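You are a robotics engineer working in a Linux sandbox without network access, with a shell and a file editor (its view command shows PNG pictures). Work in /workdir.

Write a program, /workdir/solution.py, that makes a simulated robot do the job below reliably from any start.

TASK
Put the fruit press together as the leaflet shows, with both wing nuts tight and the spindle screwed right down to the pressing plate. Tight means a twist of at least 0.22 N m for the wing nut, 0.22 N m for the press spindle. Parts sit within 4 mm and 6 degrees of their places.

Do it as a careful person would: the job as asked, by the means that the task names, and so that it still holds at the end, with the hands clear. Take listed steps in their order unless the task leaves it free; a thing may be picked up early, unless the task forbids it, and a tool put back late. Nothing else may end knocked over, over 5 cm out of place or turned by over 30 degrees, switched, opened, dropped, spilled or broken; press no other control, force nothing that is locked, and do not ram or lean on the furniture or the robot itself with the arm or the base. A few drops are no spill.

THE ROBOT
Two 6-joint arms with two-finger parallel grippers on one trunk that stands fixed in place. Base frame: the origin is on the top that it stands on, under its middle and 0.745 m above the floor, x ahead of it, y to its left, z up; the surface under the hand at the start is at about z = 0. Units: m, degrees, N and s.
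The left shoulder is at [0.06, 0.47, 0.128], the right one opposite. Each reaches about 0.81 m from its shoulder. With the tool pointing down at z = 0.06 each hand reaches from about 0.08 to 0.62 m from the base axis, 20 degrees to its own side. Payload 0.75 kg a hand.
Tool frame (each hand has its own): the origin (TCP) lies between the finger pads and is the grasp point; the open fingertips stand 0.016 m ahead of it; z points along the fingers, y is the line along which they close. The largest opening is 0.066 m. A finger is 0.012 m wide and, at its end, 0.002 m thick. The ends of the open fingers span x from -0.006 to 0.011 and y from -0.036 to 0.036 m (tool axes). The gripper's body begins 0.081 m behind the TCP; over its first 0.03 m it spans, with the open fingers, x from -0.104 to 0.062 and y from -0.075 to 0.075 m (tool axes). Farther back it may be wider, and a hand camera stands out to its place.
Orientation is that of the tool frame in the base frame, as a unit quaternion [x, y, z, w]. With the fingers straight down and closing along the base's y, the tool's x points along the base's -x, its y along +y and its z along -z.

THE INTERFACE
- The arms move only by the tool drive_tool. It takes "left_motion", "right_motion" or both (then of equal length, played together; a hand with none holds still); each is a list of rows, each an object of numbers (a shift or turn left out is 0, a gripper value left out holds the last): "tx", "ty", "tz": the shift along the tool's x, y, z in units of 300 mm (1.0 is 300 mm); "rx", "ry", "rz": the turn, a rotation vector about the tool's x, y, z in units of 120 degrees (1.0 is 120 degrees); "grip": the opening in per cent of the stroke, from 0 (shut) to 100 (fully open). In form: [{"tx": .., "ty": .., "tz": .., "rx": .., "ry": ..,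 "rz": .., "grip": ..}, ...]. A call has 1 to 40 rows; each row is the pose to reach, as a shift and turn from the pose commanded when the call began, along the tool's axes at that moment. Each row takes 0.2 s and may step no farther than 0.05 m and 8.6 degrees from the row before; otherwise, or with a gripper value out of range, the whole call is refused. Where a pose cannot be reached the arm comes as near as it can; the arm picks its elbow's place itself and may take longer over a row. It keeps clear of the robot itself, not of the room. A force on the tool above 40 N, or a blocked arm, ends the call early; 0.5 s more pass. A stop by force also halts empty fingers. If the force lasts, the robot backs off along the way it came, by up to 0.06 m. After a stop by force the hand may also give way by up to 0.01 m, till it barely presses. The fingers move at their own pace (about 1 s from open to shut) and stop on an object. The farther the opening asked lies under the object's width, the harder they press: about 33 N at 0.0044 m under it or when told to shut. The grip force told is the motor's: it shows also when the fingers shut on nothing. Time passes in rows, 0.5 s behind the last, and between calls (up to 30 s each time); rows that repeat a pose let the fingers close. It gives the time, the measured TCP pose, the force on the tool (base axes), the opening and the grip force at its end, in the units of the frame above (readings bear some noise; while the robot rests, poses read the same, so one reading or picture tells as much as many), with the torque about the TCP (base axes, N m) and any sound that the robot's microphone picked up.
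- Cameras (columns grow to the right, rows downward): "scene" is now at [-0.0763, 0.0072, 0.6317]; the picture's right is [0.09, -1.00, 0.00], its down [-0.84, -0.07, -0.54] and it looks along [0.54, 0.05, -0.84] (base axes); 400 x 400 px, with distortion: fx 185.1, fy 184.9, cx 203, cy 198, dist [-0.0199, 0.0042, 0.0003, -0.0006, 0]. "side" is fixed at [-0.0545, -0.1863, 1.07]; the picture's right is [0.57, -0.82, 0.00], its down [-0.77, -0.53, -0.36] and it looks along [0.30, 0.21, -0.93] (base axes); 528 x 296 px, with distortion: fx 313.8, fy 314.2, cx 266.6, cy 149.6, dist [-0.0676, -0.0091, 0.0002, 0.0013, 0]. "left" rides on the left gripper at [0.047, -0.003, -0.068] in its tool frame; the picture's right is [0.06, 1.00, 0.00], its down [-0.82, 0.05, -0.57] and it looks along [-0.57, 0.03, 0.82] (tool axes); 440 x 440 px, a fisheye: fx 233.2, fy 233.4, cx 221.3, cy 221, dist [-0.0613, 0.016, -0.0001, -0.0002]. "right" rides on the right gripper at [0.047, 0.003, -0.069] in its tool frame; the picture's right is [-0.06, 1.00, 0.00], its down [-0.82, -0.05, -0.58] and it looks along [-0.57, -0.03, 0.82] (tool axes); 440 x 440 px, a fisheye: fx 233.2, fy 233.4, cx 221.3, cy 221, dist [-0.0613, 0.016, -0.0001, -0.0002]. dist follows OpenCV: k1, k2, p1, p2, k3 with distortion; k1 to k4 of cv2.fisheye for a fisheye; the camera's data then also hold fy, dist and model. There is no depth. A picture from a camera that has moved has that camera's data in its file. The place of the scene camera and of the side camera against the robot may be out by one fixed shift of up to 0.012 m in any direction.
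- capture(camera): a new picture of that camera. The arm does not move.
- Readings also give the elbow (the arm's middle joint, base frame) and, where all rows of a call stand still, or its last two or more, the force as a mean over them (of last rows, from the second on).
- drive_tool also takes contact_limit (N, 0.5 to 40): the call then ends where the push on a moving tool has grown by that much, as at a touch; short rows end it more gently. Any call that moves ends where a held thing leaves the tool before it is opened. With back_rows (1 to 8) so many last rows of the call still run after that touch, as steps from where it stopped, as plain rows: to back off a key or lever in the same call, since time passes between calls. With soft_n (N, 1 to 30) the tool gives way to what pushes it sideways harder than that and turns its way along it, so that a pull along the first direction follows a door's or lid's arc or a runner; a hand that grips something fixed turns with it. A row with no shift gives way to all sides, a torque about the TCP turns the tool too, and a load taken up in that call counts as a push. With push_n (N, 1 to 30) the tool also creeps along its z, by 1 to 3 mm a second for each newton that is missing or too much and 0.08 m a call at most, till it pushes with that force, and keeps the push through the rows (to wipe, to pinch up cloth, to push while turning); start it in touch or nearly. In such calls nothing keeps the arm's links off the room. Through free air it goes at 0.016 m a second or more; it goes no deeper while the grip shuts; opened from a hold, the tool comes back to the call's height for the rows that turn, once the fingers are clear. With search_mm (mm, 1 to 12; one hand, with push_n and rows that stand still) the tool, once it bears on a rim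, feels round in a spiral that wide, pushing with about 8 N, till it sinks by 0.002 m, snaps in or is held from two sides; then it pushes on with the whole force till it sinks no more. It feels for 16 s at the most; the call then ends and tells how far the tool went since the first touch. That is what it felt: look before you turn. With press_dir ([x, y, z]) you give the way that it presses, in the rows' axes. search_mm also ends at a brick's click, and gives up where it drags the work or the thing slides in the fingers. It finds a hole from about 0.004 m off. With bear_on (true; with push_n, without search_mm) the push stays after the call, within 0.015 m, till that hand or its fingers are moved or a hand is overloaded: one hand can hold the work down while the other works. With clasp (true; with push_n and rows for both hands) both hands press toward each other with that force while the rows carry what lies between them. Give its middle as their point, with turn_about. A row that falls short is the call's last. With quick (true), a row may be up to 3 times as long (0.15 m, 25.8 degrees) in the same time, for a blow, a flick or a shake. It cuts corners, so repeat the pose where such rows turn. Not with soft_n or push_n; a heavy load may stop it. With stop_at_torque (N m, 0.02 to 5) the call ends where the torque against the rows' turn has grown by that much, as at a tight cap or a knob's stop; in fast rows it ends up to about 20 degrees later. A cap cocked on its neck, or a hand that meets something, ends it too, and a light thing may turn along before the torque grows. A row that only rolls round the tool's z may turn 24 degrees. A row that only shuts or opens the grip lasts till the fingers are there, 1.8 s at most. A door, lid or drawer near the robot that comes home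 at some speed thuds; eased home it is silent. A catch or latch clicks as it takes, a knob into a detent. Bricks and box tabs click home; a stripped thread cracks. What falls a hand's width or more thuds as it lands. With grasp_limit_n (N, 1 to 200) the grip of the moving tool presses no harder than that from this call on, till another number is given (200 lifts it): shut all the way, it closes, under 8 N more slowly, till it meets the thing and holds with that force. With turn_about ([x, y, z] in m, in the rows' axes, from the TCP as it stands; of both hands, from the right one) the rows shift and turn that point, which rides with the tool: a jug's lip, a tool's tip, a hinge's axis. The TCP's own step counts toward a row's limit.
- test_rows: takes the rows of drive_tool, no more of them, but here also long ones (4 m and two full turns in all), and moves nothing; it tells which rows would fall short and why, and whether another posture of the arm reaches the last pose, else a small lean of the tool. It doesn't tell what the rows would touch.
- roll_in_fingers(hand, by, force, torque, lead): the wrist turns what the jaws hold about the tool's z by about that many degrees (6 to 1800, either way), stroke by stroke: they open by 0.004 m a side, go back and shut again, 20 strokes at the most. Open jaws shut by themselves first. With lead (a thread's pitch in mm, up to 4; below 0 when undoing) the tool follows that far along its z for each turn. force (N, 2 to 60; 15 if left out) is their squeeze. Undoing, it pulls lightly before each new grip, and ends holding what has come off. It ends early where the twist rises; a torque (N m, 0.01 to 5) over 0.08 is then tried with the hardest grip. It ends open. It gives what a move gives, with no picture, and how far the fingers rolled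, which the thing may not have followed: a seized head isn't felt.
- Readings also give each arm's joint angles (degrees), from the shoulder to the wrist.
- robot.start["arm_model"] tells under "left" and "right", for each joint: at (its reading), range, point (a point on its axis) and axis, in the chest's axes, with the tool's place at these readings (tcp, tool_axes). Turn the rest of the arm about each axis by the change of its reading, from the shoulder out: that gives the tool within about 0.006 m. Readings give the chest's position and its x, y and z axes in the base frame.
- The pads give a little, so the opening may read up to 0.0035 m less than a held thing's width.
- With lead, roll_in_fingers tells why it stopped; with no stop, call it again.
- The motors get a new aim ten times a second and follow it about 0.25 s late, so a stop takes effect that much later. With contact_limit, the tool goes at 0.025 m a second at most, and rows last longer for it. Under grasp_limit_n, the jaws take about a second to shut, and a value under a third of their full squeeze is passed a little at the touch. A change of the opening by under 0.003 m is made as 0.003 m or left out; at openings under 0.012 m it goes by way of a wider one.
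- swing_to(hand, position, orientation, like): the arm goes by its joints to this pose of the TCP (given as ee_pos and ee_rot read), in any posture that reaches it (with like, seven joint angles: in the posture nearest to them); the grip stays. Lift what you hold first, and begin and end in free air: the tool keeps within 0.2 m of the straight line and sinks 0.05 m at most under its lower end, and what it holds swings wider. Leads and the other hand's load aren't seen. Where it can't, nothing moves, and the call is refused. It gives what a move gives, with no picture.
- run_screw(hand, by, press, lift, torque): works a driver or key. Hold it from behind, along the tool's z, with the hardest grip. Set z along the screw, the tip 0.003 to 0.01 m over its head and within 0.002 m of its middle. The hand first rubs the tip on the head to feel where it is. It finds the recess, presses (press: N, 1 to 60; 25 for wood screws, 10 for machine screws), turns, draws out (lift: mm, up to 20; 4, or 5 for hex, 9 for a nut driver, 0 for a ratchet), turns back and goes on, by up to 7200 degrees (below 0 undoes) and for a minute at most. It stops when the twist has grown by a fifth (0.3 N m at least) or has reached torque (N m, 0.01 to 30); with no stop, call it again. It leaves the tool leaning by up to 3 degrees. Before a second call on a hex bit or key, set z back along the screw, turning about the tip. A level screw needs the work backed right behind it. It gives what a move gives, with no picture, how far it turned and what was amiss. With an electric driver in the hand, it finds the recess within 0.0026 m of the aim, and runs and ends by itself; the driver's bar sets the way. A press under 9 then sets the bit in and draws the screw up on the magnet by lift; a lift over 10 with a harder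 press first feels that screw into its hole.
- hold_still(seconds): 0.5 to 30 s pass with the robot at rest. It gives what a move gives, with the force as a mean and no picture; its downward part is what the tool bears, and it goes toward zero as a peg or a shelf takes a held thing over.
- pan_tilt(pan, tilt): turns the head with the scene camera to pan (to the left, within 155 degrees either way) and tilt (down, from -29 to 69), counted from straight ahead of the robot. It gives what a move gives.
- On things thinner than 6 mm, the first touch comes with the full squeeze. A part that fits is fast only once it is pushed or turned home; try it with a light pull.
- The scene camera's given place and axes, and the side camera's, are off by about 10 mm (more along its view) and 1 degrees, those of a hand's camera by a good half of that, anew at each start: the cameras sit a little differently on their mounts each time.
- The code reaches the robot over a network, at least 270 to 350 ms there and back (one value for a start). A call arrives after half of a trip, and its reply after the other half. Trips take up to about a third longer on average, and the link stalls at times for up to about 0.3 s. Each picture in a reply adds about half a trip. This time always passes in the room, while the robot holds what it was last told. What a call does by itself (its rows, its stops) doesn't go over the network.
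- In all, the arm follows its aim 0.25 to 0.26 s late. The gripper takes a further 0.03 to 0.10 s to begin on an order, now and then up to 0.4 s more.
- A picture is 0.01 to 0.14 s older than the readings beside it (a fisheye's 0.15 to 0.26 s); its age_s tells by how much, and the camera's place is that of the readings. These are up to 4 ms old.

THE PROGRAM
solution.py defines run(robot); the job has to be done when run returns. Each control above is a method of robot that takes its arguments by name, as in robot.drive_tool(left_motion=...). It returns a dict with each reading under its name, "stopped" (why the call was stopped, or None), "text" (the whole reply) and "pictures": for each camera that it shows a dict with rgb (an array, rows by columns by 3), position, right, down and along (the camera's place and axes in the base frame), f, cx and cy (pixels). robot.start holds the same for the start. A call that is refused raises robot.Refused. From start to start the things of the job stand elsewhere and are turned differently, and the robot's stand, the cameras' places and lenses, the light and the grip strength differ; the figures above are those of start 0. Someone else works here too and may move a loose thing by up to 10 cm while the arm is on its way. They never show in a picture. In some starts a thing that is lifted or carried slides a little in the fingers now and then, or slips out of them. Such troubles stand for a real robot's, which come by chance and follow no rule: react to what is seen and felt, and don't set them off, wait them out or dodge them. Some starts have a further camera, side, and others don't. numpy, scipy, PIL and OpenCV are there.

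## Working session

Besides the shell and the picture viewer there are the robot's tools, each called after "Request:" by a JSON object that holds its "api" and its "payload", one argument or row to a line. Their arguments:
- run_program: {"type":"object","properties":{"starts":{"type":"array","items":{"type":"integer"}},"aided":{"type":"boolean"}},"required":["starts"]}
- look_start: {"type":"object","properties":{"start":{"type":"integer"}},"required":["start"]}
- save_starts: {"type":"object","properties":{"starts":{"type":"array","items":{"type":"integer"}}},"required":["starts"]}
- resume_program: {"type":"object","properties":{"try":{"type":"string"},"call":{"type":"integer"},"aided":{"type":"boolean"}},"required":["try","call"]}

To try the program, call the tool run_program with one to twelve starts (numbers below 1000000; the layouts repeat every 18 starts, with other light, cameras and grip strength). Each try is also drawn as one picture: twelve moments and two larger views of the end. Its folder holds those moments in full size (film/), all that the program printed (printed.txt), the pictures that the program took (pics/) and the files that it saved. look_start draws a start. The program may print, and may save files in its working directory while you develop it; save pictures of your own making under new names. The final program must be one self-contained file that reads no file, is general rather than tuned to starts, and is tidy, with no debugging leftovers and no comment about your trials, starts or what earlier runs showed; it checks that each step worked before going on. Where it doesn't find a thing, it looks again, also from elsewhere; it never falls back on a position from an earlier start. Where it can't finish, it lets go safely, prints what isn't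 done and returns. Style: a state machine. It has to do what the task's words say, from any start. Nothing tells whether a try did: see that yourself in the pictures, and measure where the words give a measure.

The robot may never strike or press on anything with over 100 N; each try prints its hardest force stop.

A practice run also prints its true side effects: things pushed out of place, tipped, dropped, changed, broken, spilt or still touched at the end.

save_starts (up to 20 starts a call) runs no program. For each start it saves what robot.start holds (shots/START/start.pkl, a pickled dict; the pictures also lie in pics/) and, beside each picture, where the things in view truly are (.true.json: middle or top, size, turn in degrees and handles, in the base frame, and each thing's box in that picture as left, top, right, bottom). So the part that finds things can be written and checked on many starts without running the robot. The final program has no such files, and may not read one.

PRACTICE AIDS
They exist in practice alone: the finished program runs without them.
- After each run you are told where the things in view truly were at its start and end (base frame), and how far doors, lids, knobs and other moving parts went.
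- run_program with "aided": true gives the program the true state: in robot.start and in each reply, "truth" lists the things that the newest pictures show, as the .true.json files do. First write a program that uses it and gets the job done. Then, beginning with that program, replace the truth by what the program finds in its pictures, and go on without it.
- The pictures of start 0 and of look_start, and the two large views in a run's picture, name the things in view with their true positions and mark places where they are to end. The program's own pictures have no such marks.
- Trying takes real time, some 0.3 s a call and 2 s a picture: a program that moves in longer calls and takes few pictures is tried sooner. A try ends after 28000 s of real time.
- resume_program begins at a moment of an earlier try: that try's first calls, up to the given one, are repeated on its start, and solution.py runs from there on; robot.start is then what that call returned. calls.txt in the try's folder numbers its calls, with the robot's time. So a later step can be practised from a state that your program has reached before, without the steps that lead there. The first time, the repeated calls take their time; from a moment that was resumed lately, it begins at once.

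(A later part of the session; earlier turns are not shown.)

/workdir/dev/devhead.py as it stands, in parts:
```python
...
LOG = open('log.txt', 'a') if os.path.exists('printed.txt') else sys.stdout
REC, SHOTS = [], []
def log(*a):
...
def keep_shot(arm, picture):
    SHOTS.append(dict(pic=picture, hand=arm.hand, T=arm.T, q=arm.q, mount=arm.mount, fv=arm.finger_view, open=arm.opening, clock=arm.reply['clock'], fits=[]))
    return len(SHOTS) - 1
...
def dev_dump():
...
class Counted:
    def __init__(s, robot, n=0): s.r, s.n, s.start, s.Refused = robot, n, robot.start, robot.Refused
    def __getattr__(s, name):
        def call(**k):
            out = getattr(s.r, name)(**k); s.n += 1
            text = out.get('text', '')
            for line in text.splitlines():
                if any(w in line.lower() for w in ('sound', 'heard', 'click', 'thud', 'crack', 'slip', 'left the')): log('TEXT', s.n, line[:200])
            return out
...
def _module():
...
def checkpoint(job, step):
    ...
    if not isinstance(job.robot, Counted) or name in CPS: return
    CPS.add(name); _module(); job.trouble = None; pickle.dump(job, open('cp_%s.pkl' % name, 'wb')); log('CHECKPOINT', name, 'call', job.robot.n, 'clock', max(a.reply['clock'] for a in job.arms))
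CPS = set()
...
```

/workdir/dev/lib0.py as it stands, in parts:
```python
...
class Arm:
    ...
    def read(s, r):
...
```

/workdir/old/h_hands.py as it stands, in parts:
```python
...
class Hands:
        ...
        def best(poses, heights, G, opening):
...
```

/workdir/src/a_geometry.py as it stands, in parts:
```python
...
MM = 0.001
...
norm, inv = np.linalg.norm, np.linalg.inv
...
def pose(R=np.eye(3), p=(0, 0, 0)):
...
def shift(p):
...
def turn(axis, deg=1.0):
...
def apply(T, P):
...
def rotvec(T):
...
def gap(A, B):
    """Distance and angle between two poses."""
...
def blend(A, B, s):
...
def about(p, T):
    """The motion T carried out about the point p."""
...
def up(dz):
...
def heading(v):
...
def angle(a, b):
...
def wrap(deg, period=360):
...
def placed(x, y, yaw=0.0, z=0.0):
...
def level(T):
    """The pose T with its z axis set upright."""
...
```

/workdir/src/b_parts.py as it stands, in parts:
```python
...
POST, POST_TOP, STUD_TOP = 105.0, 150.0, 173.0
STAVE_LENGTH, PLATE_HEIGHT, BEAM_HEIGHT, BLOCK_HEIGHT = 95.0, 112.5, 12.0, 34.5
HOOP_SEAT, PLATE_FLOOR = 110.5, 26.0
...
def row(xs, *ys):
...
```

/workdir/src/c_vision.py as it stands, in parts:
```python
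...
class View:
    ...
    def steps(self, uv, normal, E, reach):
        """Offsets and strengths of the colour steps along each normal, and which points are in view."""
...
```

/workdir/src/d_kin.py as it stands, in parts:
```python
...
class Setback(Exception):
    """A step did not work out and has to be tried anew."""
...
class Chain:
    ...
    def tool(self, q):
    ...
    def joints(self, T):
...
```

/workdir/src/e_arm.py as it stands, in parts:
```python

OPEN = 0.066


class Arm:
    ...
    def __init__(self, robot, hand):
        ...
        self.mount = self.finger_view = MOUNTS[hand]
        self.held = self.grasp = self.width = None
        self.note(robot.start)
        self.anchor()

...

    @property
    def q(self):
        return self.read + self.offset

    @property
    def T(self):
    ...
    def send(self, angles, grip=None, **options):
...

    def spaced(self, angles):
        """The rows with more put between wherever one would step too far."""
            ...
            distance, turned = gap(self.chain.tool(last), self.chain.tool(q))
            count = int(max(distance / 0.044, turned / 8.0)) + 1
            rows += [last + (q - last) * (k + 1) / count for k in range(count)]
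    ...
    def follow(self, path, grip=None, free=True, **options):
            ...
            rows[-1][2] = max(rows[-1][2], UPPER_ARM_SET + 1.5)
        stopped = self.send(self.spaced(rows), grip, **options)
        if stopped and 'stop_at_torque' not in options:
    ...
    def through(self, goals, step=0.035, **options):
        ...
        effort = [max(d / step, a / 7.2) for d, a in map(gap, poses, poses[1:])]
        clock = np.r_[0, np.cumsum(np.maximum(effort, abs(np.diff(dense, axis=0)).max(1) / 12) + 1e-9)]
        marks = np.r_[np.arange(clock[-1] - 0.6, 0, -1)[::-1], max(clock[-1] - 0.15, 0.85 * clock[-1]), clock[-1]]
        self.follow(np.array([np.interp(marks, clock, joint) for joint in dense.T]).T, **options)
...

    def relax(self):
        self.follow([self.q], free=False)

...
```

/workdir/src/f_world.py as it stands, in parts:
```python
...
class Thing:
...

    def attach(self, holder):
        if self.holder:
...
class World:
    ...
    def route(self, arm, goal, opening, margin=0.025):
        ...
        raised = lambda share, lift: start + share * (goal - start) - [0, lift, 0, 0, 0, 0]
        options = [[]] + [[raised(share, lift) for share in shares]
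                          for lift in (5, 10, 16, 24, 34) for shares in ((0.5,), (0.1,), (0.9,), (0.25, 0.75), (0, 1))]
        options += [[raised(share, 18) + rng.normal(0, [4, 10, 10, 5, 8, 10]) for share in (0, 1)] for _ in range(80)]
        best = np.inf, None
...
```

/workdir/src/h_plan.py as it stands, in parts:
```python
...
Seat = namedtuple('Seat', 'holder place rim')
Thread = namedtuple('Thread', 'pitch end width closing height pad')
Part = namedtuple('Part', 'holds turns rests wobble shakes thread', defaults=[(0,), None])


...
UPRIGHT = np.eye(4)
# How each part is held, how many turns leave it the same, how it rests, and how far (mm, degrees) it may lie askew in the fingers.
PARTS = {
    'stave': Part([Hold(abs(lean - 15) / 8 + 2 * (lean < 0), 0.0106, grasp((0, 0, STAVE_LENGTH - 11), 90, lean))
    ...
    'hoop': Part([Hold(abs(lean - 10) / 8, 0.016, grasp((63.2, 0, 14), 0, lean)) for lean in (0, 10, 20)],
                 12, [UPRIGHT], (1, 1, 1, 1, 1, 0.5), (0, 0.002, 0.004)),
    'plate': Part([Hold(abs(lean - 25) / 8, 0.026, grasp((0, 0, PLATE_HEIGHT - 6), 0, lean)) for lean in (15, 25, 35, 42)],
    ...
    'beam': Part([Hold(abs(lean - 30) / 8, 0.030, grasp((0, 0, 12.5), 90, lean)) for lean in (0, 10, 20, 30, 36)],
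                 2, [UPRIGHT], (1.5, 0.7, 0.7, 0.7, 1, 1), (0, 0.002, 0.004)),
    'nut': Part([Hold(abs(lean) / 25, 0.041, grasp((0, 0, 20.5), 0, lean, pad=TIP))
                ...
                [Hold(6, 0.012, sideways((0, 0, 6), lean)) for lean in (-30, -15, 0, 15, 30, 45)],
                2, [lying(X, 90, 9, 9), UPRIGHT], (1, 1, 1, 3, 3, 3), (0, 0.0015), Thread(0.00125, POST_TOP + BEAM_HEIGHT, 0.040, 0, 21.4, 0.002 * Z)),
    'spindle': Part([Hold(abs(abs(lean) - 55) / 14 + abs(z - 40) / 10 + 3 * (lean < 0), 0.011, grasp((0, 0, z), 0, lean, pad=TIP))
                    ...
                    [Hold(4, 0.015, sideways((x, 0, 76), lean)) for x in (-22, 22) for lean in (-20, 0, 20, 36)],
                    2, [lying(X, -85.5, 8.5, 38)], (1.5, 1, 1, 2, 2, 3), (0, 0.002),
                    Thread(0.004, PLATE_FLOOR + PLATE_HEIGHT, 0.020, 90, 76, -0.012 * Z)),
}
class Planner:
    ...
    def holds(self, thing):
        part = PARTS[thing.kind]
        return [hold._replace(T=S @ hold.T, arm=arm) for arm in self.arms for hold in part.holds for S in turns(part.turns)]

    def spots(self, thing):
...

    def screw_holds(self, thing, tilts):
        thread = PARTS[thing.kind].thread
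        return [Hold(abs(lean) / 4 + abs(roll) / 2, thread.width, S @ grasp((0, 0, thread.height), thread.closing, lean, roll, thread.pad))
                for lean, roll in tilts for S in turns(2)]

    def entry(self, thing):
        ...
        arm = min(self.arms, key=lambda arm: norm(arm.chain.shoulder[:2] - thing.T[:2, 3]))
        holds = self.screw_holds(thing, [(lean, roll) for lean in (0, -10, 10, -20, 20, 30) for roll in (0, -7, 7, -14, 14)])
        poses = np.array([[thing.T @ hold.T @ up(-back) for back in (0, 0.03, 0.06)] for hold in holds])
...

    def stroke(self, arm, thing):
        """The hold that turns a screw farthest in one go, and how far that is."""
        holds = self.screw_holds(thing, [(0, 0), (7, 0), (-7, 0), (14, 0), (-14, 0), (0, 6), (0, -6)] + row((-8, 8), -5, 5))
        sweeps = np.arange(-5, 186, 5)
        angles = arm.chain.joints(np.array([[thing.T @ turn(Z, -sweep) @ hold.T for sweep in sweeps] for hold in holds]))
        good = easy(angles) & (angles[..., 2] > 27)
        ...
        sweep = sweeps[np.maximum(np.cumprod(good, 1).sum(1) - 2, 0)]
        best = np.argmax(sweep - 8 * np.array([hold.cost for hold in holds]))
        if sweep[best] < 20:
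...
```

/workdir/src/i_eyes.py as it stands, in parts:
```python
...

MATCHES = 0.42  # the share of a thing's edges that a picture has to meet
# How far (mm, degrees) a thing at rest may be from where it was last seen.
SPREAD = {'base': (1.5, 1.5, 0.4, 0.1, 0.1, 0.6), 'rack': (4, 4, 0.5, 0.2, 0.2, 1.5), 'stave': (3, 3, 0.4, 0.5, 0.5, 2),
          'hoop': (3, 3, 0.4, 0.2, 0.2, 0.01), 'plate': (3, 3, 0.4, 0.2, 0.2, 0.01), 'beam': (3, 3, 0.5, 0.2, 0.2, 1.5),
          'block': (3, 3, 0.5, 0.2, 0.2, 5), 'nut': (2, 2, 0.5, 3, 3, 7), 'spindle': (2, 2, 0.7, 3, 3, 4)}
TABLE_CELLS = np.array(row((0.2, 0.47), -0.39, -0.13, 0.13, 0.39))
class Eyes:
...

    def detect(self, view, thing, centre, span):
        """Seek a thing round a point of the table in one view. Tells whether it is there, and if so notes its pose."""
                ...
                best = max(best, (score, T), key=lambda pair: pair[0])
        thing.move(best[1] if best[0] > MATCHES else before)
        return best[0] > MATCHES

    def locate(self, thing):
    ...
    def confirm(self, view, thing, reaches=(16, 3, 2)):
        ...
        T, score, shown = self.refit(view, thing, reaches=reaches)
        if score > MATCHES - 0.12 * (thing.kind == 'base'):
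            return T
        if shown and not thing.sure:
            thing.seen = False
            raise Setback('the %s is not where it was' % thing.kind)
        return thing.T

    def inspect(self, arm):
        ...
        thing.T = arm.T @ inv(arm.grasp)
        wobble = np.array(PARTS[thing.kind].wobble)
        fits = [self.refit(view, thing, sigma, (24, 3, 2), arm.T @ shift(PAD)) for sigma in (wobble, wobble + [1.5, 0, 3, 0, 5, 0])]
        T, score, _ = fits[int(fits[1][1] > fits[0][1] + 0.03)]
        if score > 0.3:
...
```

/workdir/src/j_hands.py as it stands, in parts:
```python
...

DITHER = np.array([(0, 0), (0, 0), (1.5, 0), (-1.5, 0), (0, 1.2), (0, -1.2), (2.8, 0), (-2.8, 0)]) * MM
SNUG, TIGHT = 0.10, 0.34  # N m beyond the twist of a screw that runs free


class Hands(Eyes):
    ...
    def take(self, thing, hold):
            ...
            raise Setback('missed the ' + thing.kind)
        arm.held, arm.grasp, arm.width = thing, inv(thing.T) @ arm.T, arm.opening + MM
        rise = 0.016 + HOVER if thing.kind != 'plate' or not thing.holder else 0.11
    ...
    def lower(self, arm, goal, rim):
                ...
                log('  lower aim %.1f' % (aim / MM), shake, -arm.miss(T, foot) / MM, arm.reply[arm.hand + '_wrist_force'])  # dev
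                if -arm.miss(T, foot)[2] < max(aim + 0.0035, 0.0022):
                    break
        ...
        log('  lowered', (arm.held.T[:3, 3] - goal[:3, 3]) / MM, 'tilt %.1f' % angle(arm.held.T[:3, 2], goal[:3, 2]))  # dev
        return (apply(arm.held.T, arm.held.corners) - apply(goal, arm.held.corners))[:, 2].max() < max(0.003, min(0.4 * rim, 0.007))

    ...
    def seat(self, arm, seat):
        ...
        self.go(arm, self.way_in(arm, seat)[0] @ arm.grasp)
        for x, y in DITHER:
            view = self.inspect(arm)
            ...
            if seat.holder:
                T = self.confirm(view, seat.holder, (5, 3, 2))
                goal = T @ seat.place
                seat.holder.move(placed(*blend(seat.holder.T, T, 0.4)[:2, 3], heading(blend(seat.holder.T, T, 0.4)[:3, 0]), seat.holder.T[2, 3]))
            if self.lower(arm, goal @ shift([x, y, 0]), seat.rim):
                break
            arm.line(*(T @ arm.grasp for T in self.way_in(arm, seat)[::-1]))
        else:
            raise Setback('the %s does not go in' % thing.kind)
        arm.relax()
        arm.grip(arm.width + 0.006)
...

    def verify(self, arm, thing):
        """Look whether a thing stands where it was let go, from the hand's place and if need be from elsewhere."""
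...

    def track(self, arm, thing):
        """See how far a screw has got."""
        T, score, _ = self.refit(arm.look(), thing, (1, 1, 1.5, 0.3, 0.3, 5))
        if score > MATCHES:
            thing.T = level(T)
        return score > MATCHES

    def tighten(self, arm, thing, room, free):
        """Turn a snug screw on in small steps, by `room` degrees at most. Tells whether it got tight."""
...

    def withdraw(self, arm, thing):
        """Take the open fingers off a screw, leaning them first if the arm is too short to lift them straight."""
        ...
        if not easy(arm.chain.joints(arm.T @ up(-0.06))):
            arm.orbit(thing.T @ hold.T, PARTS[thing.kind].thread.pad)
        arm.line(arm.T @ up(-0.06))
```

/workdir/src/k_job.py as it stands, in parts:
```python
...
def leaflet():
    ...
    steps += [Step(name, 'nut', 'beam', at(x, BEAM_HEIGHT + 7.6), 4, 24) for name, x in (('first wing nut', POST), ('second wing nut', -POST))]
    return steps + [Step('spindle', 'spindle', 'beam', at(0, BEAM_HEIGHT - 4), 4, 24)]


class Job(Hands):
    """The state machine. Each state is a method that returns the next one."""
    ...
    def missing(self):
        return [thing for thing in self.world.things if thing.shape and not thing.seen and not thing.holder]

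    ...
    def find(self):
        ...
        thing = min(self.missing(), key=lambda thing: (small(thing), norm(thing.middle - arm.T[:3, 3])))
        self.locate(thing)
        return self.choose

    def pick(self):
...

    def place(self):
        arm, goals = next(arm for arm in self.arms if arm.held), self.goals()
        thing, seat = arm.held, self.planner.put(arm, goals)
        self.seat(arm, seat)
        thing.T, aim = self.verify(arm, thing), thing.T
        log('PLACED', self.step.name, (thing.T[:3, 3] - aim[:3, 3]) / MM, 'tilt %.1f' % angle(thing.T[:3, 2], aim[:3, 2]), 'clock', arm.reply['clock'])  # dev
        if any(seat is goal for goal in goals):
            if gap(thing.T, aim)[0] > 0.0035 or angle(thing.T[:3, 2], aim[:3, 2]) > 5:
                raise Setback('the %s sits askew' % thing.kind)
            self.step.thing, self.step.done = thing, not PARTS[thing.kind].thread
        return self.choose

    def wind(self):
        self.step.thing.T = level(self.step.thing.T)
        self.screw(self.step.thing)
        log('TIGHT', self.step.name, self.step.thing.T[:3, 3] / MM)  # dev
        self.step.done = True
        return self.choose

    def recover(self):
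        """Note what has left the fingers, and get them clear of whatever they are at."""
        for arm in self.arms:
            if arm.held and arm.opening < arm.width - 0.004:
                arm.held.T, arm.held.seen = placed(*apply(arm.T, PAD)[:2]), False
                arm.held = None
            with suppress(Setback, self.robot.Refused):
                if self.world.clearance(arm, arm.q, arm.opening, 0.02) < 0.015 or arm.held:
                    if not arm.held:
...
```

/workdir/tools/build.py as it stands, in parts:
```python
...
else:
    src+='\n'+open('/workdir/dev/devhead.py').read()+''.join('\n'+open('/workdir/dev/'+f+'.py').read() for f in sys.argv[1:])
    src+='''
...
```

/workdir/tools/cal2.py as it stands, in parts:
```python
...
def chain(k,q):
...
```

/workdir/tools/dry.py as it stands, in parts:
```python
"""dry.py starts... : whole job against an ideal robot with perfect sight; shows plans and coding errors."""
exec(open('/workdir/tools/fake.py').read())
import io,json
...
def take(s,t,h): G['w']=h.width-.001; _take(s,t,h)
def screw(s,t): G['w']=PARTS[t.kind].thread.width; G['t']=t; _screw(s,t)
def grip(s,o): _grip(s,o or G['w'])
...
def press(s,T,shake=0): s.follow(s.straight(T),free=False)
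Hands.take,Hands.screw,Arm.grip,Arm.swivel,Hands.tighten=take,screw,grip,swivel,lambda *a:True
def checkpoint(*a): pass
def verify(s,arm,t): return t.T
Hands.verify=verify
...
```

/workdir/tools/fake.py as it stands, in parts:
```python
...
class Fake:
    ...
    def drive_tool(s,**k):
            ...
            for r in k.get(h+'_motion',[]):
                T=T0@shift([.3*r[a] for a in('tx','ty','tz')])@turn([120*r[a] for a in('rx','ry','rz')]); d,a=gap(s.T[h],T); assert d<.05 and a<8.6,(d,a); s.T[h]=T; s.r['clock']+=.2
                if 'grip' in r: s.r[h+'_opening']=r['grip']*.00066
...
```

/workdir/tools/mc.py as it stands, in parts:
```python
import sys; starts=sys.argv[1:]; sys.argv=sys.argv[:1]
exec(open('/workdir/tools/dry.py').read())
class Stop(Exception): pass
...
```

```bash
cd /workdir; cp -r src /workdir/src_ctx6; python - <<'E'
import sys; sys.path.insert(0,'tools')
from ed import sub
# ---- planner
sub('h_plan.py',"""Thread = namedtuple('Thread', 'pitch end width closing height pad')
Part = namedtuple('Part', 'holds turns rests wobble shakes thread', defaults=[(0,), None])
""","""Jaws = namedtuple('Jaws', 'width closing pad')
# A screw is run down in a `grip`, and tightened by a `wrench`: fingers part open, their edges pushing on its two arms.
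Thread = namedtuple('Thread', 'pitch end height grip wrench')
# How a part is held, how many turns leave it the same, how it rests, how far (mm, degrees) it may lie askew in the fingers and how
# much farther once it has slid, the step (mm) in which it gropes for its seat, and the circles (m) in which it is shaken there.
Part = namedtuple('Part', 'holds turns rests wobble slide grope shakes thread', defaults=[(1.5, 0, 3, 0, 5, 0), 1.5, (0,), None])
""")
sub('h_plan.py',"""# How each part is held, how many turns leave it the same, how it rests, and how far (mm, degrees) it may lie askew in the fingers.
""","")
sub('h_plan.py',"(1, 1, 1, 1, 1, 0.5), (0, 0.002, 0.004)),","(1, 1, 1, 1, 1, 0.5), shakes=(0, 0.002, 0.004)),")
sub('h_plan.py',"(1.5, 0.7, 0.7, 0.7, 1, 1), (0, 0.002, 0.004)),","(1.5, 0.7, 0.7, 0.7, 1, 1), shakes=(0, 0.002, 0.004)),")
sub('h_plan.py',"(1, 1, 1, 3, 3, 3), (0, 0.0015), Thread(0.00125, POST_TOP + BEAM_HEIGHT, 0.040, 0, 21.4, 0.002 * Z)),",
"""(1, 1, 1, 3, 3, 3), shakes=(0, 0.0015),
                thread=Thread(0.00125, POST_TOP + BEAM_HEIGHT, 21.4, Jaws(0.040, 0, 0.002 * Z), Jaws(0.026, 62, 0.003 * X + 0.002 * Z))),""")
sub('h_plan.py',"""(1.5, 1, 1, 2, 2, 3), (0, 0.002),
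                    Thread(0.004, PLATE_FLOOR + PLATE_HEIGHT, 0.020, 90, 76, -0.012 * Z)),""",
"""(0.1, 1, 0.1, 2, 0.1, 3), np.zeros(6), 3.5, (0, 0.0012),
                    Thread(0.004, PLATE_FLOOR + PLATE_HEIGHT, 76, Jaws(0.018, 90, -0.018 * Z), Jaws(0.034, 76, 0.002 * X - 0.018 * Z))),""")
sub('h_plan.py',"""    def screw_holds(self, thing, tilts):
        thread = PARTS[thing.kind].thread
        return [Hold(abs(lean) / 4 + abs(roll) / 2, thread.width, S @ grasp((0, 0, thread.height), thread.closing, lean, roll, thread.pad))
                for lean, roll in tilts for S in turns(2)]
""","""    def screw_holds(self, thing, jaws, tilts):
        point = 0, 0, PARTS[thing.kind].thread.height
        return [Hold(abs(lean) / 4 + abs(roll) / 2, jaws.width, S @ grasp(point, jaws.closing, lean, roll, jaws.pad))
                for lean, roll in tilts for S in turns(2)]
""")
sub('h_plan.py',"holds = self.screw_holds(thing, [(lean, roll) for lean in (0, -10, 10, -20, 20, 30) for roll in (0, -7, 7, -14, 14)])",
"holds = self.screw_holds(thing, PARTS[thing.kind].thread.grip, row((0, -10, 10, -20, 20, 30), 0, -7, 7, -14, 14))")
sub('h_plan.py','''    def stroke(self, arm, thing):
        """The hold that turns a screw farthest in one go, and how far that is."""
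        holds = self.screw_holds(thing, [(0, 0), (7, 0), (-7, 0), (14, 0), (-14, 0), (0, 6), (0, -6)] + row((-8, 8), -5, 5))
        sweeps = np.arange(-5, 186, 5)
''','''    def stroke(self, arm, thing, jaws, most):
        """The hold that turns a screw farthest in one go, up to `most` degrees, and how far that is."""
        holds = self.screw_holds(thing, jaws, [(0, 0), (7, 0), (-7, 0), (14, 0), (-14, 0), (0, 6), (0, -6)] + row((-8, 8), -5, 5))
        sweeps = np.arange(-5, most + 6, 5)
''')
sub('h_plan.py',"best = np.argmax(sweep - 8 * np.array([hold.cost for hold in holds]))",
"best = np.argmax(sweep - 8 * np.array([hold.cost for hold in holds]) - np.nan_to_num(abs(angles[:, 0, 5] - arm.q[5])) / 100)")
# ---- eyes
sub('i_eyes.py',"'spindle': (2, 2, 0.7, 3, 3, 4)}","'spindle': (2, 2, 0.7, 3, 3, 6)}")
sub('i_eyes.py',"""MATCHES = 0.42  # the share of a thing's edges that a picture has to meet
""","""MATCHES, PRESS_MATCHES = 0.42, 0.3  # the share of a thing's edges that a picture has to meet; less for the press, which hides itself
""")
sub('i_eyes.py',"""        thing.move(best[1] if best[0] > MATCHES else before)
        return best[0] > MATCHES
""","""        found = best[0] > self.enough(thing)
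        thing.move(best[1] if found else before)
        return found
""")
sub('i_eyes.py',"""    def detect(self, view""","""    def enough(self, thing):
        return PRESS_MATCHES if thing.kind in ('base', 'beam') and thing.root is self.base else MATCHES

    def detect(self, view""")
sub('i_eyes.py',"""        if score > MATCHES - 0.12 * (thing.kind == 'base'):
            return T
        if shown and not thing.sure:
            thing.seen = False
            raise Setback('the %s is not where it was' % thing.kind)
""","""        if score > self.enough(thing):
            return T
        doubted = thing.root if thing.kind == 'beam' else thing
        if shown and not doubted.sure:
            doubted.seen = False
            raise Setback('the %s is not where it was' % thing.kind)
""")
sub('i_eyes.py',"""        wobble = np.array(PARTS[thing.kind].wobble)
        fits = [self.refit(view, thing, sigma, (24, 3, 2), arm.T @ shift(PAD)) for sigma in (wobble, wobble + [1.5, 0, 3, 0, 5, 0])]
""","""        part = PARTS[thing.kind]
        fits = [self.refit(view, thing, sigma, (24, 3, 2), arm.T @ shift(PAD)) for sigma in (part.wobble, np.add(part.wobble, part.slide))]
""")
sub('f_world.py',"""    def attach(self, holder):""","""    @property
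    def root(self):
        return self.holder.root if self.holder else self

    def attach(self, holder):""")
# ---- hands
sub('j_hands.py',"""DITHER = np.array([(0, 0), (0, 0), (1.5, 0), (-1.5, 0), (0, 1.2), (0, -1.2), (2.8, 0), (-2.8, 0)]) * MM
SNUG, TIGHT = 0.10, 0.34  # N m beyond the twist of a screw that runs free
""","""GROPE = [(0, 0), (0, 0), (1, 0), (-1, 0), (0, 0.7), (0, -0.7), (2, 0), (-2, 0)]  # across and along the line on which the fingers close
SNUG, TIGHT, FIRM = 0.10, 0.28, 0.38  # N m beyond the wrist's own friction: at a thread's end, the least that will do, and the aim
""")
sub('j_hands.py',"if -arm.miss(T, foot)[2] < max(aim + 0.0035, 0.0022):","if -arm.miss(T, foot)[2] < (aim + 0.0035 if aim > 0 else np.clip(rim / 2, 0.002, 0.005)):")
sub('j_hands.py',"< max(0.003, min(0.4 * rim, 0.007))","< np.clip(rim / 2, 0.003, 0.007)")
sub('j_hands.py',"for x, y in DITHER:","for across, along in GROPE:")
sub('j_hands.py',"""                T = self.confirm(view, seat.holder, (5, 3, 2))
                goal = T @ seat.place
                seat.holder.move(placed(*blend(seat.holder.T, T, 0.4)[:2, 3], heading(blend(seat.holder.T, T, 0.4)[:3, 0]), seat.holder.T[2, 3]))
            if self.lower(arm, goal @ shift([x, y, 0]), seat.rim):
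                break
            arm.line(*(T @ arm.grasp for T in self.way_in(arm, seat)[::-1]))
        else:
            raise Setback('the %s does not go in' % thing.kind)
""","""                root = seat.holder.root
                T = self.confirm(view, seat.holder, (5, 3, 2))
                goal, T = T @ seat.place, blend(root.T, T @ inv(seat.holder.T) @ root.T, 0.4)
                root.move(placed(*T[:2, 3], heading(T[:3, 0]), root.T[2, 3]))
            aside = apply(turn(Z, heading(arm.T[:3, 1])), [along, across, 0]) * PARTS[thing.kind].grope * MM
            if self.lower(arm, shift(aside) @ goal, seat.rim):
                break
            arm.line(*(T @ arm.grasp for T in self.way_in(arm, seat)[::-1]))
        else:
            if seat.holder:
                seat.holder.root.seen = False
            arm.awkward = True
            raise Setback('the %s does not go in' % thing.kind)
""")
s=open('src/j_hands.py').read()
a=s.index("    def tighten(self"); b=s.index("    def withdraw(self")
s=s[:a]+'''    def engage(self, arm, thing, jaws, most):
        """Bring the open fingers round a screw and set them for a stroke. Returns the tool's pose and how far it can turn."""
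        hold, sweep = self.planner.stroke(arm, thing, jaws, most)
        arm.orbit(thing.T @ hold.T, jaws.pad, grip=OPEN, quick=True)
        if not self.track(arm, thing):
            self.unseen += 1
        arm.settle(thing.T @ hold.T, jaws.pad, 1.0 * MM, 2)
        log('STROKE', thing.kind, 'left %.1f' % (thing.T[2, 3] / MM - PARTS[thing.kind].thread.end), 'sweep', sweep, 'cost', hold.cost, arm.q)  # dev
        return thing.T @ hold.T, sweep

    def release(self, arm, thing, start):
        """Note how far the tool has turned a screw since the pose `start`, and let go of it."""
        turned = wrap(heading(start[:3, 1]) - heading(arm.T[:3, 1]) - 90) + 90
        log('  turned %.1f' % turned, 'twist', arm.twist, 'dz %.1f' % ((arm.T[2, 3] - start[2, 3]) / MM), 'open %.1f' % (arm.opening / MM), arm.reply[arm.hand + '_wrist_force'])  # dev
        thing.T = up(-PARTS[thing.kind].thread.pitch * turned / 360) @ thing.T @ turn(Z, -turned)
        arm.follow([arm.q], OPEN, free=False)
        arm.grip(OPEN)

    def spin(self, arm, thing):
        """Give a screw half a turn. Tells whether it has come to the end of its thread."""
        thread = PARTS[thing.kind].thread
        T, sweep = self.engage(arm, thing, thread.grip, 180)
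        arm.grip(0)
        start, width, left = arm.T, arm.opening, thing.T[2, 3] - thread.end * MM
        if abs(width - thread.grip.width) > 0.005:
            raise Setback('missed the ' + thing.kind)
        step = 7.2 if left > thread.pitch / 2 + 0.0015 else 4.0
        stopped = arm.swivel(T, thing.T[:3, 3], sweep, thread.pitch * sweep / 360 + MM, step, free=False, stop_at_torque=SNUG)
        slipped = abs(arm.opening - width) > 0.003
        self.release(arm, thing, start)
        return (stopped or slipped) and left < thread.pitch / 2 + 0.003

    def tighten(self, arm, thing):
        """Turn a snug screw on in small steps, feeling the twist after each. Tells whether it got tight."""
        jaws = PARTS[thing.kind].thread.wrench
        T, sweep = self.engage(arm, thing, jaws, 75)
        arm.grip(jaws.width)
        degrees, twists, loads, start = 0, [], [0], None
        while degrees < sweep and loads[-1] < FIRM and sum(load > TIGHT for load in loads) < 8:
            degrees += np.clip((FIRM - loads[-1]) / 0.12, 0.8, 3)
            arm.follow([arm.chain.joints(about(thing.T[:3, 3], turn(Z, -degrees)) @ T)], free=False)
            twists.append(arm.twist)
            loads.append(arm.twist - np.clip(np.median(twists[:3]), 0.04, 0.25))
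            start = start if start is not None or loads[-1] < SNUG / 2 else arm.T
            log('  tighten %.1f' % degrees, 'twist', arm.twist, 'load %.2f' % loads[-1], 'turned %.1f' % -rotvec(arm.T @ inv(T))[2], 'open %.1f' % (arm.opening / MM), arm.reply[arm.hand + '_wrist_force'])  # dev
        self.release(arm, thing, arm.T if start is None else start)
        self.track(arm, thing)
        return loads[-1] >= FIRM or sum(load > TIGHT for load in loads) >= 3

    def screw(self, thing):
        """Run a nut or the spindle down its thread, stroke by stroke, until it is tight."""
        hold, self.unseen = self.planner.entry(thing), 0
        arm, heights, tight = hold.arm, [], False
        self.go(arm, thing.T @ hold.T @ up(-0.06), OPEN)
        self.track(arm, thing)
        arm.line(thing.T @ hold.T)
        while not tight and self.unseen < 6 and (len(heights) < 8 or heights[-8] - heights[-1] > 0.0015):
            tight = self.spin(arm, thing) and self.tighten(arm, thing)
            heights.append(thing.T[2, 3])
        self.withdraw(arm, thing)
        if not tight or abs(thing.T[2, 3] - PARTS[thing.kind].thread.end * MM) > 0.003:
            raise Setback('the %s does not run down' % thing.kind)

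'''+s[b:]
s=s.replace("PARTS[thing.kind].thread.pad)","PARTS[thing.kind].thread.grip.pad)")
open('src/j_hands.py','w').write(s)
E
grep -n "quick\|step=0.035" src/e_arm.py
```

```text
100:    def through(self, goals, step=0.035, **options):
```

```bash
cd /workdir; python - <<'E'
import sys; sys.path.insert(0,'tools')
from ed import sub
sub('j_hands.py',"""        arm.follow([arm.q], OPEN, free=False)
        arm.grip(OPEN)
""","""        arm.relax(OPEN)
""")
sub('j_hands.py',"arm.awkward = True","arm.misses += 1")
sub('j_hands.py',"arm.held, arm.grasp, arm.width = thing, inv(thing.T) @ arm.T, arm.opening + MM","arm.held, arm.grasp, arm.width, arm.misses = thing, inv(thing.T) @ arm.T, arm.opening + MM, 0")
sub('e_arm.py',"""        self.held = self.grasp = self.width = None
""","""        self.held = self.grasp = self.width = None
        self.misses = 0
""")
sub('e_arm.py',"""    def relax(self):
        self.follow([self.q], free=False)""","""    def relax(self, grip=None):
        self.follow([self.q], grip, free=False)""")
sub('e_arm.py',"def spaced(self, angles):","def spaced(self, angles, pace):")
sub('e_arm.py',"count = int(max(distance / 0.044, turned / 8.0)) + 1","count = int(max(distance / 0.044, turned / 8.0) / pace) + 1")
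sub('e_arm.py',"self.send(self.spaced(rows), grip, **options)","self.send(self.spaced(rows, QUICK if options.get('quick') else 1), grip, **options)")
sub('e_arm.py',"""        clock = np.r_[0, np.cumsum(np.maximum(effort, abs(np.diff(dense, axis=0)).max(1) / 12) + 1e-9)]
""","""        effort = np.maximum(effort, abs(np.diff(dense, axis=0)).max(1) / 12) / (QUICK if options.get('quick') else 1)
        clock = np.r_[0, np.cumsum(effort + 1e-9)]
""")
sub('e_arm.py',"OPEN = 0.066\n","OPEN = 0.066\nQUICK = 2.2  # how many times as long quick rows are\n")
# ---- verify / job
s=open('src/j_hands.py').read()
a=s.index("    def verify(self"); b=s.index("    def track(self")
s=s[:a]+'''    def verify(self, thing, arm=None):
        """Look whether a thing stands where it was put, from the arm's place and if need be from elsewhere. Returns its pose."""
        stave = thing.kind == 'stave'
        sigma, reaches = ((0.7, 0.7, 0.7, 1, 1, 1.5), (5, 3, 2)) if stave else (np.maximum(SPREAD[thing.kind], [0, 0, 3, 1.5, 1.5, 0]), (16, 3, 2))
        for attempt in range(4):
            T, score, _ = self.refit(arm.look() if arm and not attempt else self.face(thing.middle, 0.2, True), thing, sigma, reaches)
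            if score > MATCHES - 0.04 * attempt:
                thing.seen = True
                return thing.T if stave else T
        thing.attach(None)
        thing.seen = False
        raise Setback('the %s has not stayed' % thing.kind)

'''+s[b:]
s=s.replace("""        if score > MATCHES:
            thing.T = level(T)
""","""        if score > MATCHES:
            thing.T = placed(*blend(thing.T, T, 0.5)[:2, 3], heading(T[:3, 0]), T[2, 3])
""")
open('src/j_hands.py','w').write(s)
sub('k_job.py',"at(0, BEAM_HEIGHT - 4), 4, 24)]","at(0, -0.7), BEAM_HEIGHT + 0.7, 24)]")
sub('k_job.py',"return [thing for thing in self.world.things if thing.shape and not thing.seen and not thing.holder]",
"return [thing for thing in self.world.things if thing.shape and not thing.seen and (not thing.holder or thing.holder.seen)]")
sub('k_job.py',"""        self.locate(thing)
        return self.choose
""","""        if thing.holder:
            thing.T, thing.sure = self.verify(thing), True
        else:
            self.locate(thing)
        return self.choose
""")
s=open('src/k_job.py').read()
a=s.index("    def place(self"); b=s.index("    def recover(self")
s=s[:a]+'''    def place(self):
        """Put the held thing into its seat, or down for a better hold."""
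        arm = next(arm for arm in self.arms if arm.held)
        thing, goals = arm.held, self.goals() if arm.misses < 2 else []
        seat = self.planner.put(arm, goals)
        self.seat(arm, seat)
        thing.T, aim = self.verify(thing, arm), thing.T
        log('PLACED', self.step.name, (thing.T[:3, 3] - aim[:3, 3]) / MM, 'tilt %.1f' % angle(thing.T[:3, 2], aim[:3, 2]), 'clock', arm.reply['clock'])  # dev
        if not any(seat is goal for goal in goals):
            return self.choose
        if askew(thing.T, aim):
            thing.T = self.verify(thing)
            log('  second look', (thing.T[:3, 3] - aim[:3, 3]) / MM, 'tilt %.1f' % angle(thing.T[:3, 2], aim[:3, 2]))  # dev
            if askew(thing.T, aim):
                raise Setback('the %s sits askew' % thing.kind)
        threaded = PARTS[thing.kind].thread
        thing.T = placed(*aim[:2, 3], heading(thing.T[:3, 0]), thing.T[2, 3]) if threaded else aim
        self.step.thing, self.step.done, self.base.sure = thing, not threaded, False
        return self.choose

    def wind(self):
        self.screw(self.step.thing)
        log('TIGHT', self.step.name, self.step.thing.T[:3, 3] / MM)  # dev
        self.step.done = True
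        return self.choose

'''+s[b:]
s=s.replace('''class Job(Hands):''','''def askew(T, aim):
    return gap(T, aim)[0] > 0.0035 or angle(T[:3, 2], aim[:3, 2]) > 5


class Job(Hands):''')
open('src/k_job.py','w').write(s)
s=open('tools/dry.py').read()
s=s.replace("G['w']=PARTS[t.kind].thread.width","G['w']=PARTS[t.kind].thread.grip.width").replace("def verify(s,arm,t): return t.T","def verify(s,t,arm=None): return t.T")
s=s.replace("Hands.take,Hands.screw,Arm.grip,Arm.swivel,Hands.tighten=take,screw,grip,swivel,lambda *a:True","Hands.take,Hands.screw,Arm.grip,Arm.swivel,Hands.tighten=take,screw,grip,swivel,lambda *a:_tighten(*a) or True")
open('tools/dry.py','w').write(s)
s=open('tools/fake.py').read()
s=s.replace("assert d<.05 and a<8.6,(d,a)","Q=3 if k.get('quick') else 1; assert d<.05*Q and a<8.6*Q,(d,a)")
open('tools/fake.py','w').write(s)
E
python tools/dry.py 0 4 15; grep -c SETBACK v/dry{0,4,15}.txt; grep -A12 "STROKE spindle" v/dry15.txt | grep -v "settle\|tighten\|fit" | head -20
```

```text
0 calls 541 clock 710 cpu 13
4 calls 541 clock 738 cpu 14
15 calls 540 clock 719 cpu 14
v/dry0.txt:0
v/dry4.txt:0
v/dry15.txt:0
STROKE spindle left 10.8 sweep 180 cost 0.0 [ 62.96  41.06  31.1   -0.02 107.84  95.96]
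  turned 180.0 twist -0.02 dz -3.0 open 18.0 [0.1, 0.7, -0.5]
STROKE spindle left 8.8 sweep 180 cost 0.0 [ 62.96  40.79  32.    -0.01 107.21  95.95]
  turned 180.0 twist -0.02 dz -3.0 open 18.0 [0.1, 0.7, -0.5]
STROKE spindle left 6.8 sweep 180 cost 0.0 [ 62.95  40.51  32.91  -0.   106.58  95.95]
  turned 180.0 twist -0.02 dz -3.0 open 18.0 [0.1, 0.7, -0.5]
STROKE spindle left 4.8 sweep 180 cost 0.0 [ 62.95  40.25  33.79  -0.   105.96  95.95]
  turned 180.0 twist -0.02 dz -3.0 open 18.0 [0.1, 0.7, -0.5]
STROKE spindle left 2.8 sweep 180 cost 0.0 [ 62.95  39.99  34.65  -0.   105.35  95.95]
  turned 180.0 twist -0.02 dz -3.0 open 18.0 [0.1, 0.7, -0.5]
STROKE spindle left 0.8 sweep 180 cost 0.0 [ 62.95  39.75  35.48   0.   104.76  95.95]
  turned 180.0 twist -0.02 dz -3.0 open 18.0 [0.1, 0.7, -0.5]
STROKE spindle left -1.2 sweep 75 cost 0.0 [ 62.73  39.65  36.06   0.   104.29  81.74]
```

```bash
cd /workdir; python - <<'E'
import sys; sys.path.insert(0,'tools')
from ed import sub
sub('j_hands.py','''        """See how far a screw has got."""
        T, score, _ = self.refit(arm.look(), thing, (1, 1, 1.5, 0.3, 0.3, 5))
        if score > MATCHES:
            thing.T = placed(*blend(thing.T, T, 0.5)[:2, 3], heading(T[:3, 0]), T[2, 3])
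''','''        """See how far a screw has got; it may have stayed behind the fingers."""
        view, believed, fits = arm.look(), thing.T, []
        for lag in (0, 12, 24):
            thing.T = believed @ turn(Z, lag)
            fits.append(self.refit(view, thing, (1, 1, 1.5, 0.3, 0.3, 5), (24, 3, 2)))
            if fits[-1][1] > MATCHES + 0.12:
                break
        T, score, _ = max(fits, key=lambda found: found[1])
        thing.T = placed(*blend(believed, T, 0.5)[:2, 3], heading(T[:3, 0]), T[2, 3]) if score > MATCHES else believed
''')
sub('h_plan.py',"Jaws(0.034, 76,","Jaws(0.034, 80,")
s=open('dev/devhead.py').read()
s=s.replace("clock=arm.reply['clock'], fits=[]))","clock=arm.reply['clock'], fits=[], truth=getattr(arm.robot, 'truth', None) if isinstance(arm.robot, Counted) else None))")
s=s.replace("s.r, s.n, s.start, s.Refused = robot, n, robot.start, robot.Refused","s.r, s.n, s.start, s.Refused, s.truth = robot, n, robot.start, robot.Refused, None")
s=s.replace("            text = out.get('text', '')\n","            text = out.get('text', '')\n            if name == 'capture': s.truth = out.get('truth')\n")
s=s.replace("CPS.add(name); _module();","CPS.add(name); dev_dump() if step.kind != 'stave' else 0; _module();")
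open('dev/devhead.py','w').write(s)
E
cat > dev/x3.py <<'E'
START = int(os.getcwd().split('start')[-1]) if 'start' in os.getcwd() else int(os.environ.get('START', 0))
SHORT, DROP = (17, 33), (19, 20, 21)
SCENES = []
class Exp(Job):
    def photograph(self, thing, at):
        first = len(SHOTS)
        for k in range(3):
            with suppress(Setback): self.face(np.r_[at[:2], 0.02], 0.27 if k < 2 else 0.33, k > 0)
        for arm in self.arms:
            with suppress(Setback): self.park(arm)
        out = self.robot.capture(camera='scene')
        SCENES.append(dict(kind=thing.kind, at=at, shots=list(range(first, len(SHOTS))), pic=out['pictures']['scene'], truth=out.get('truth'),
                           world=[(t.kind, t.T, t.seen) for t in self.world.things if t is not thing]))
        pickle.dump(SCENES, open('scenes.pkl', 'wb'))
        log('DROPPED', thing.kind, at / MM, SCENES[-1]['shots'], 'call', self.robot.n)
    def skip(self, thing):
        self.world.things.remove(thing); self.step.done = True
    def choose(self):
        if START in SHORT:
            for step in self.steps[:13]: step.done = True
        if START in DROP and self.steps[13].done and not self.world.all('beam'):
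            self.world.add('beam', self.base.T @ self.steps[14].places[0]).seen = True
        return super().choose()
    def place(self):
        arm = next(arm for arm in self.arms if arm.held)
        k = self.steps.index(self.step); rng = np.random.default_rng(START * 100 + k)
        if START not in DROP or k in (0, 2, 3, 6, 9): return super().place()
        thing = arm.held; seat = self.planner.put(arm, self.goals())
        self.park(self.arms[arm is self.arms[0]])
        goal = arm.chain.joints(self.way_in(arm, seat)[0] @ arm.grasp)
        points = np.array([arm.q] + list(self.world.route(arm, goal, arm.opening)))
        dense = np.concatenate([np.linspace(a, b, 30, endpoint=False) for a, b in zip(points, points[1:])])
        way = np.r_[0, np.cumsum(norm(np.diff(arm.chain.tool(dense)[:, :3, 3], axis=0), axis=1))]
        share = rng.uniform(0.15, 0.95); n = np.searchsorted(way, share * way[-1])
        arm.through(dense[1:n + 1:3]); at = apply(arm.T, PAD); log('drop share %.2f' % share)
        arm.held = None; arm.grip(OPEN)
        self.photograph(thing, at); self.skip(thing)
        return self.choose
    def recover(self):
        lost = [arm.held for arm in self.arms if arm.held and arm.opening < arm.width - 0.004]
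        at = [apply(arm.T, PAD) for arm in self.arms if arm.held]
        state = super().recover()
        if lost:
            log('LOST', lost[0].kind, at[0] / MM)
            self.photograph(lost[0], at[0])
            if lost[0].kind == 'stave': self.skip(lost[0])
        return state
    def pick(self):
        if self.step.kind == 'stave':
            loose = [t for t in self.world.all('stave') if all(t is not s.thing for s in self.steps)]
            if len(loose) > 6: loose = sorted(loose, key=lambda t: -t.T[1, 3])[:-6]
        return super().pick()
def run(robot): Exp(robot).run()
E
cat > tools/dryx.py <<'E'
import sys,os
src=open('/workdir/tools/dry.py').read()
head,tail=src.split("for st in sys.argv[2-1:]:") if False else src.split("for st in sys.argv[1:]:")
exec(head)
os.chdir('/tmp'); os.environ['START']=sys.argv[2]
exec(open('/workdir/dev/'+sys.argv[1]+'.py').read())
st=int(sys.argv[2])%18; rng=np.random.default_rng(st); LOG=open('/workdir/v/dryx.txt','w'); r=Fake(st); r.n=0; run(r); print(r.n,r.r['clock'])
E
python tools/dryx.py x3 19; grep "DROP\|SETBACK\|FINISH" v/dryx.txt; python tools/dryx.py x3 33; grep "PLACED\|SETBACK\|FINISH" v/dryx.txt
```

```text
270 409.7999999999853
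DROPPED stave [245.65 129.58 313.43] [] call 63
DROPPED stave [260.44 116.58 388.69] [] call 106
DROPPED stave [269.52 177.89 264.77] [] call 118
DROPPED stave [257.47   4.17 312.2 ] [] call 146
DROPPED stave [ 251.97 -261.33  323.69] [] call 158
DROPPED stave [254.4  -90.17 366.7 ] [] call 185
DROPPED stave [ 159.15 -124.62  162.45] [] call 197
DROPPED hoop [323.41 136.66 299.15] [] call 209
DROPPED plate [470.34 333.64 172.85] [] call 221
DROPPED beam [309.8  -46.77 313.35] [] call 233
DROPPED nut [307.54 112.52 254.68] [] call 246
DROPPED nut [196.16  76.01 170.87] [] call 258
DROPPED spindle [436.34 -90.47 156.17] [] call 270
FINISH [] setbacks 0 clock 409.8
330 479.19999999998134
PLACED pressing plate [0. 0. 0.] tilt 0.0 clock 81.0
PLACED beam [0. 0. 0.] tilt 0.0 clock 100.2
PLACED first wing nut [0. 0. 0.] tilt 0.0 clock 113.4
PLACED second wing nut [0. 0. 0.] tilt 0.0 clock 253.4
PLACED spindle [0. 0. 0.] tilt 0.0 clock 395.6
FINISH [] setbacks 0 clock 479.2
```

```bash
cd /workdir; python - <<'E'
import sys; sys.path.insert(0,'tools')
from ed import sub
sub('f_world.py','''        options = [[]] + [[raised(share, lift) for share in shares]
                          for lift in (5, 10, 16, 24, 34) for shares in ((0.5,), (0.1,), (0.9,), (0.25, 0.75), (0, 1))]
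''','''        moved = lambda share, v: arm.chain.joints(shift(v) @ arm.chain.tool(raised(share, 0)))
        length = lambda vias: norm(np.diff(arm.chain.tool(np.array([start, *vias, goal]))[:, :3, 3], axis=0), axis=1).sum()
        stages = (0.5,), (0.1,), (0.9,), (0.25, 0.75), (0, 1), (0, 0.6), (0.4, 1)
        options = [[raised(share, lift) for share in shares] for lift in (5, 10, 16, 24, 34) for shares in stages]
        options += [[moved(share, [0, 0, lift]) for share in shares] for lift in (0.03, 0.06, 0.09, 0.12, 0.15) for shares in stages]
        options = sorted([[]] + [vias for vias in options if np.isfinite(vias).all()], key=length)
''')
E
python tools/dryx.py x3 19; grep "DROP\|SETBACK\|FINISH" v/dryx.txt; python tools/dry.py 0 4 15; grep -c "SETBACK\|short" v/dry{0,4,15}.txt
```

```text
270 407.5999999999854
DROPPED stave [245.65 129.58 313.43] [] call 63
DROPPED stave [260.44 116.58 388.69] [] call 106
DROPPED stave [265.63 198.04 246.88] [] call 118
DROPPED stave [257.47   4.17 312.2 ] [] call 146
DROPPED stave [ 251.97 -261.33  323.69] [] call 158
DROPPED stave [254.4  -90.17 366.7 ] [] call 185
DROPPED stave [ 159.15 -124.62  162.45] [] call 197
DROPPED hoop [344.47 110.4  261.89] [] call 209
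DROPPED plate [476.84 332.2  169.87] [] call 221
DROPPED beam [331.65 -83.89 248.88] [] call 233
DROPPED nut [330.08  95.19 228.79] [] call 246
DROPPED nut [193.73  73.81 148.93] [] call 258
DROPPED spindle [429.54 -81.57 163.09] [] call 270
FINISH [] setbacks 0 clock 407.6
0 calls 541 clock 706 cpu 15
4 calls 541 clock 734 cpu 15
15 calls 540 clock 719 cpu 16
v/dry0.txt:0
v/dry4.txt:0
v/dry15.txt:0
```

```bash
cd /workdir; cat > dev/x4.py <<'E'
_route=World.route
def route(s,arm,goal,opening,margin=0.025):
    v=_route(s,arm,goal,opening,margin)
    if arm.held:
        pts=np.array([arm.q]+list(v)); d=np.concatenate([np.linspace(a,b,20) for a,b in zip(pts,pts[1:])]); P=arm.chain.tool(d)[:,:3,3]
        print(arm.held.kind,arm.hand,len(v),'start',(P[0]/MM).round(),'end',(P[-1]/MM).round(),'peak %.0f'%(P[:,2].max()/MM),'len %.0f'%(norm(np.diff(P,axis=0),axis=1).sum()/MM),(goal-arm.q).round(), 'room', (s.clearance(arm,pts[[0,-1]],opening,margin,load=apply(inv(arm.grasp), arm.held.skin()))/MM).round())
    return v
World.route=route
E
python tools/dryx.py x4 1
```

```text
stave left 3 start [283. 425. 135.] end [344.  28. 219.] peak 335 len 765 [  30.   45.  -73.   23.   10. -145.] room [14. 25.]
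stave left 3 start [278. 385. 135.] end [339.  46. 219.] peak 325 len 579 [  24.   36.  -61.   14.    2. -121.] room [14. 16.]
stave left 3 start [274. 346. 135.] end [326.  59. 219.] peak 412 len 640 [ 20.  30. -54.   4.   2. -94.] room [14. 16.]
stave left 3 start [270. 305. 135.] end [306.  64. 219.] peak 308 len 588 [ 54.  35. -57. -62.  16. 170.] room [14. 23.]
stave left 3 start [266. 266. 135.] end [290.  59. 219.] peak 402 len 560 [ 15.  28. -55.  -4.  18. -41.] room [14. 16.]
stave left 3 start [262. 226. 135.] end [277.  46. 219.] peak 310 len 355 [ 11.  32. -64.  -3.  30. -16.] room [14. 16.]
stave right 3 start [ 208. -350.  135.] end [272.  28. 219.] peak 358 len 742 [ 41.  60. -88.  -8.  13.  67.] room [14. 16.]
stave right 3 start [ 192. -313.  135.] end [277.  10. 219.] peak 360 len 674 [ 25.  61. -90.  -2.  24.  23.] room [14. 16.]
stave right 3 start [ 175. -277.  135.] end [290.  -3. 219.] peak 369 len 628 [  11.   67. -103.    1.   42.  -18.] room [14. 16.]
stave right 3 start [ 160. -241.  135.] end [311.  -8. 219.] peak 412 len 612 [ 18.  53. -81. -42.  27. 137.] room [14. 23.]
stave right 3 start [ 145. -209.  134.] end [326.  -6. 218.] peak 431 len 633 [ -12.   50.  -87.   -0.   32. -111.] room [14. 16.]
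stave right 3 start [ 129. -171.  134.] end [337.   8. 219.] peak 249 len 320 [ -20.   36.  -68.    5.   12. -150.] room [14. 16.]
hoop left 3 start [491. 250.  53.] end [352.  73. 158.] peak 281 len 449 [ 31.  -7.  -9. -12.  10.  84.] room [25. 15.]
plate left 2 start [468. 416. 146.] end [308.  28. 255.] peak 302 len 494 [ 60.   3. -25. -13.  -2.  68.] room [25. 15.]
beam right 2 start [ 288. -277.   51.] end [308.  27. 208.] peak 270 len 516 [ 36.  26. -69. -23.  18.  67.] room [25. 14.]
nut right 3 start [ 440. -183.   49.] end [308. 124. 214.] peak 246 len 421 [  17.   22.  -42.   69.   15. -218.] room [25. 15.]
nut left 3 start [486.   4.  51.] end [134. 140.  35.] peak 214 len 582 [ 21. -49.  86.  26. -28. -79.] room [25. 16.]
nut right 3 start [131. 134.  49.] end [321. -83. 214.] peak 265 len 403 [-53. -22.  38.  78.  26.  41.] room [25. 15.]
spindle right 3 start [ 543. -306.   48.] end [301.  30. 235.] peak 281 len 528 [ 73.   3. -27. -87.  21.  13.] room [25. 14.]
540 709.2000000000243
```

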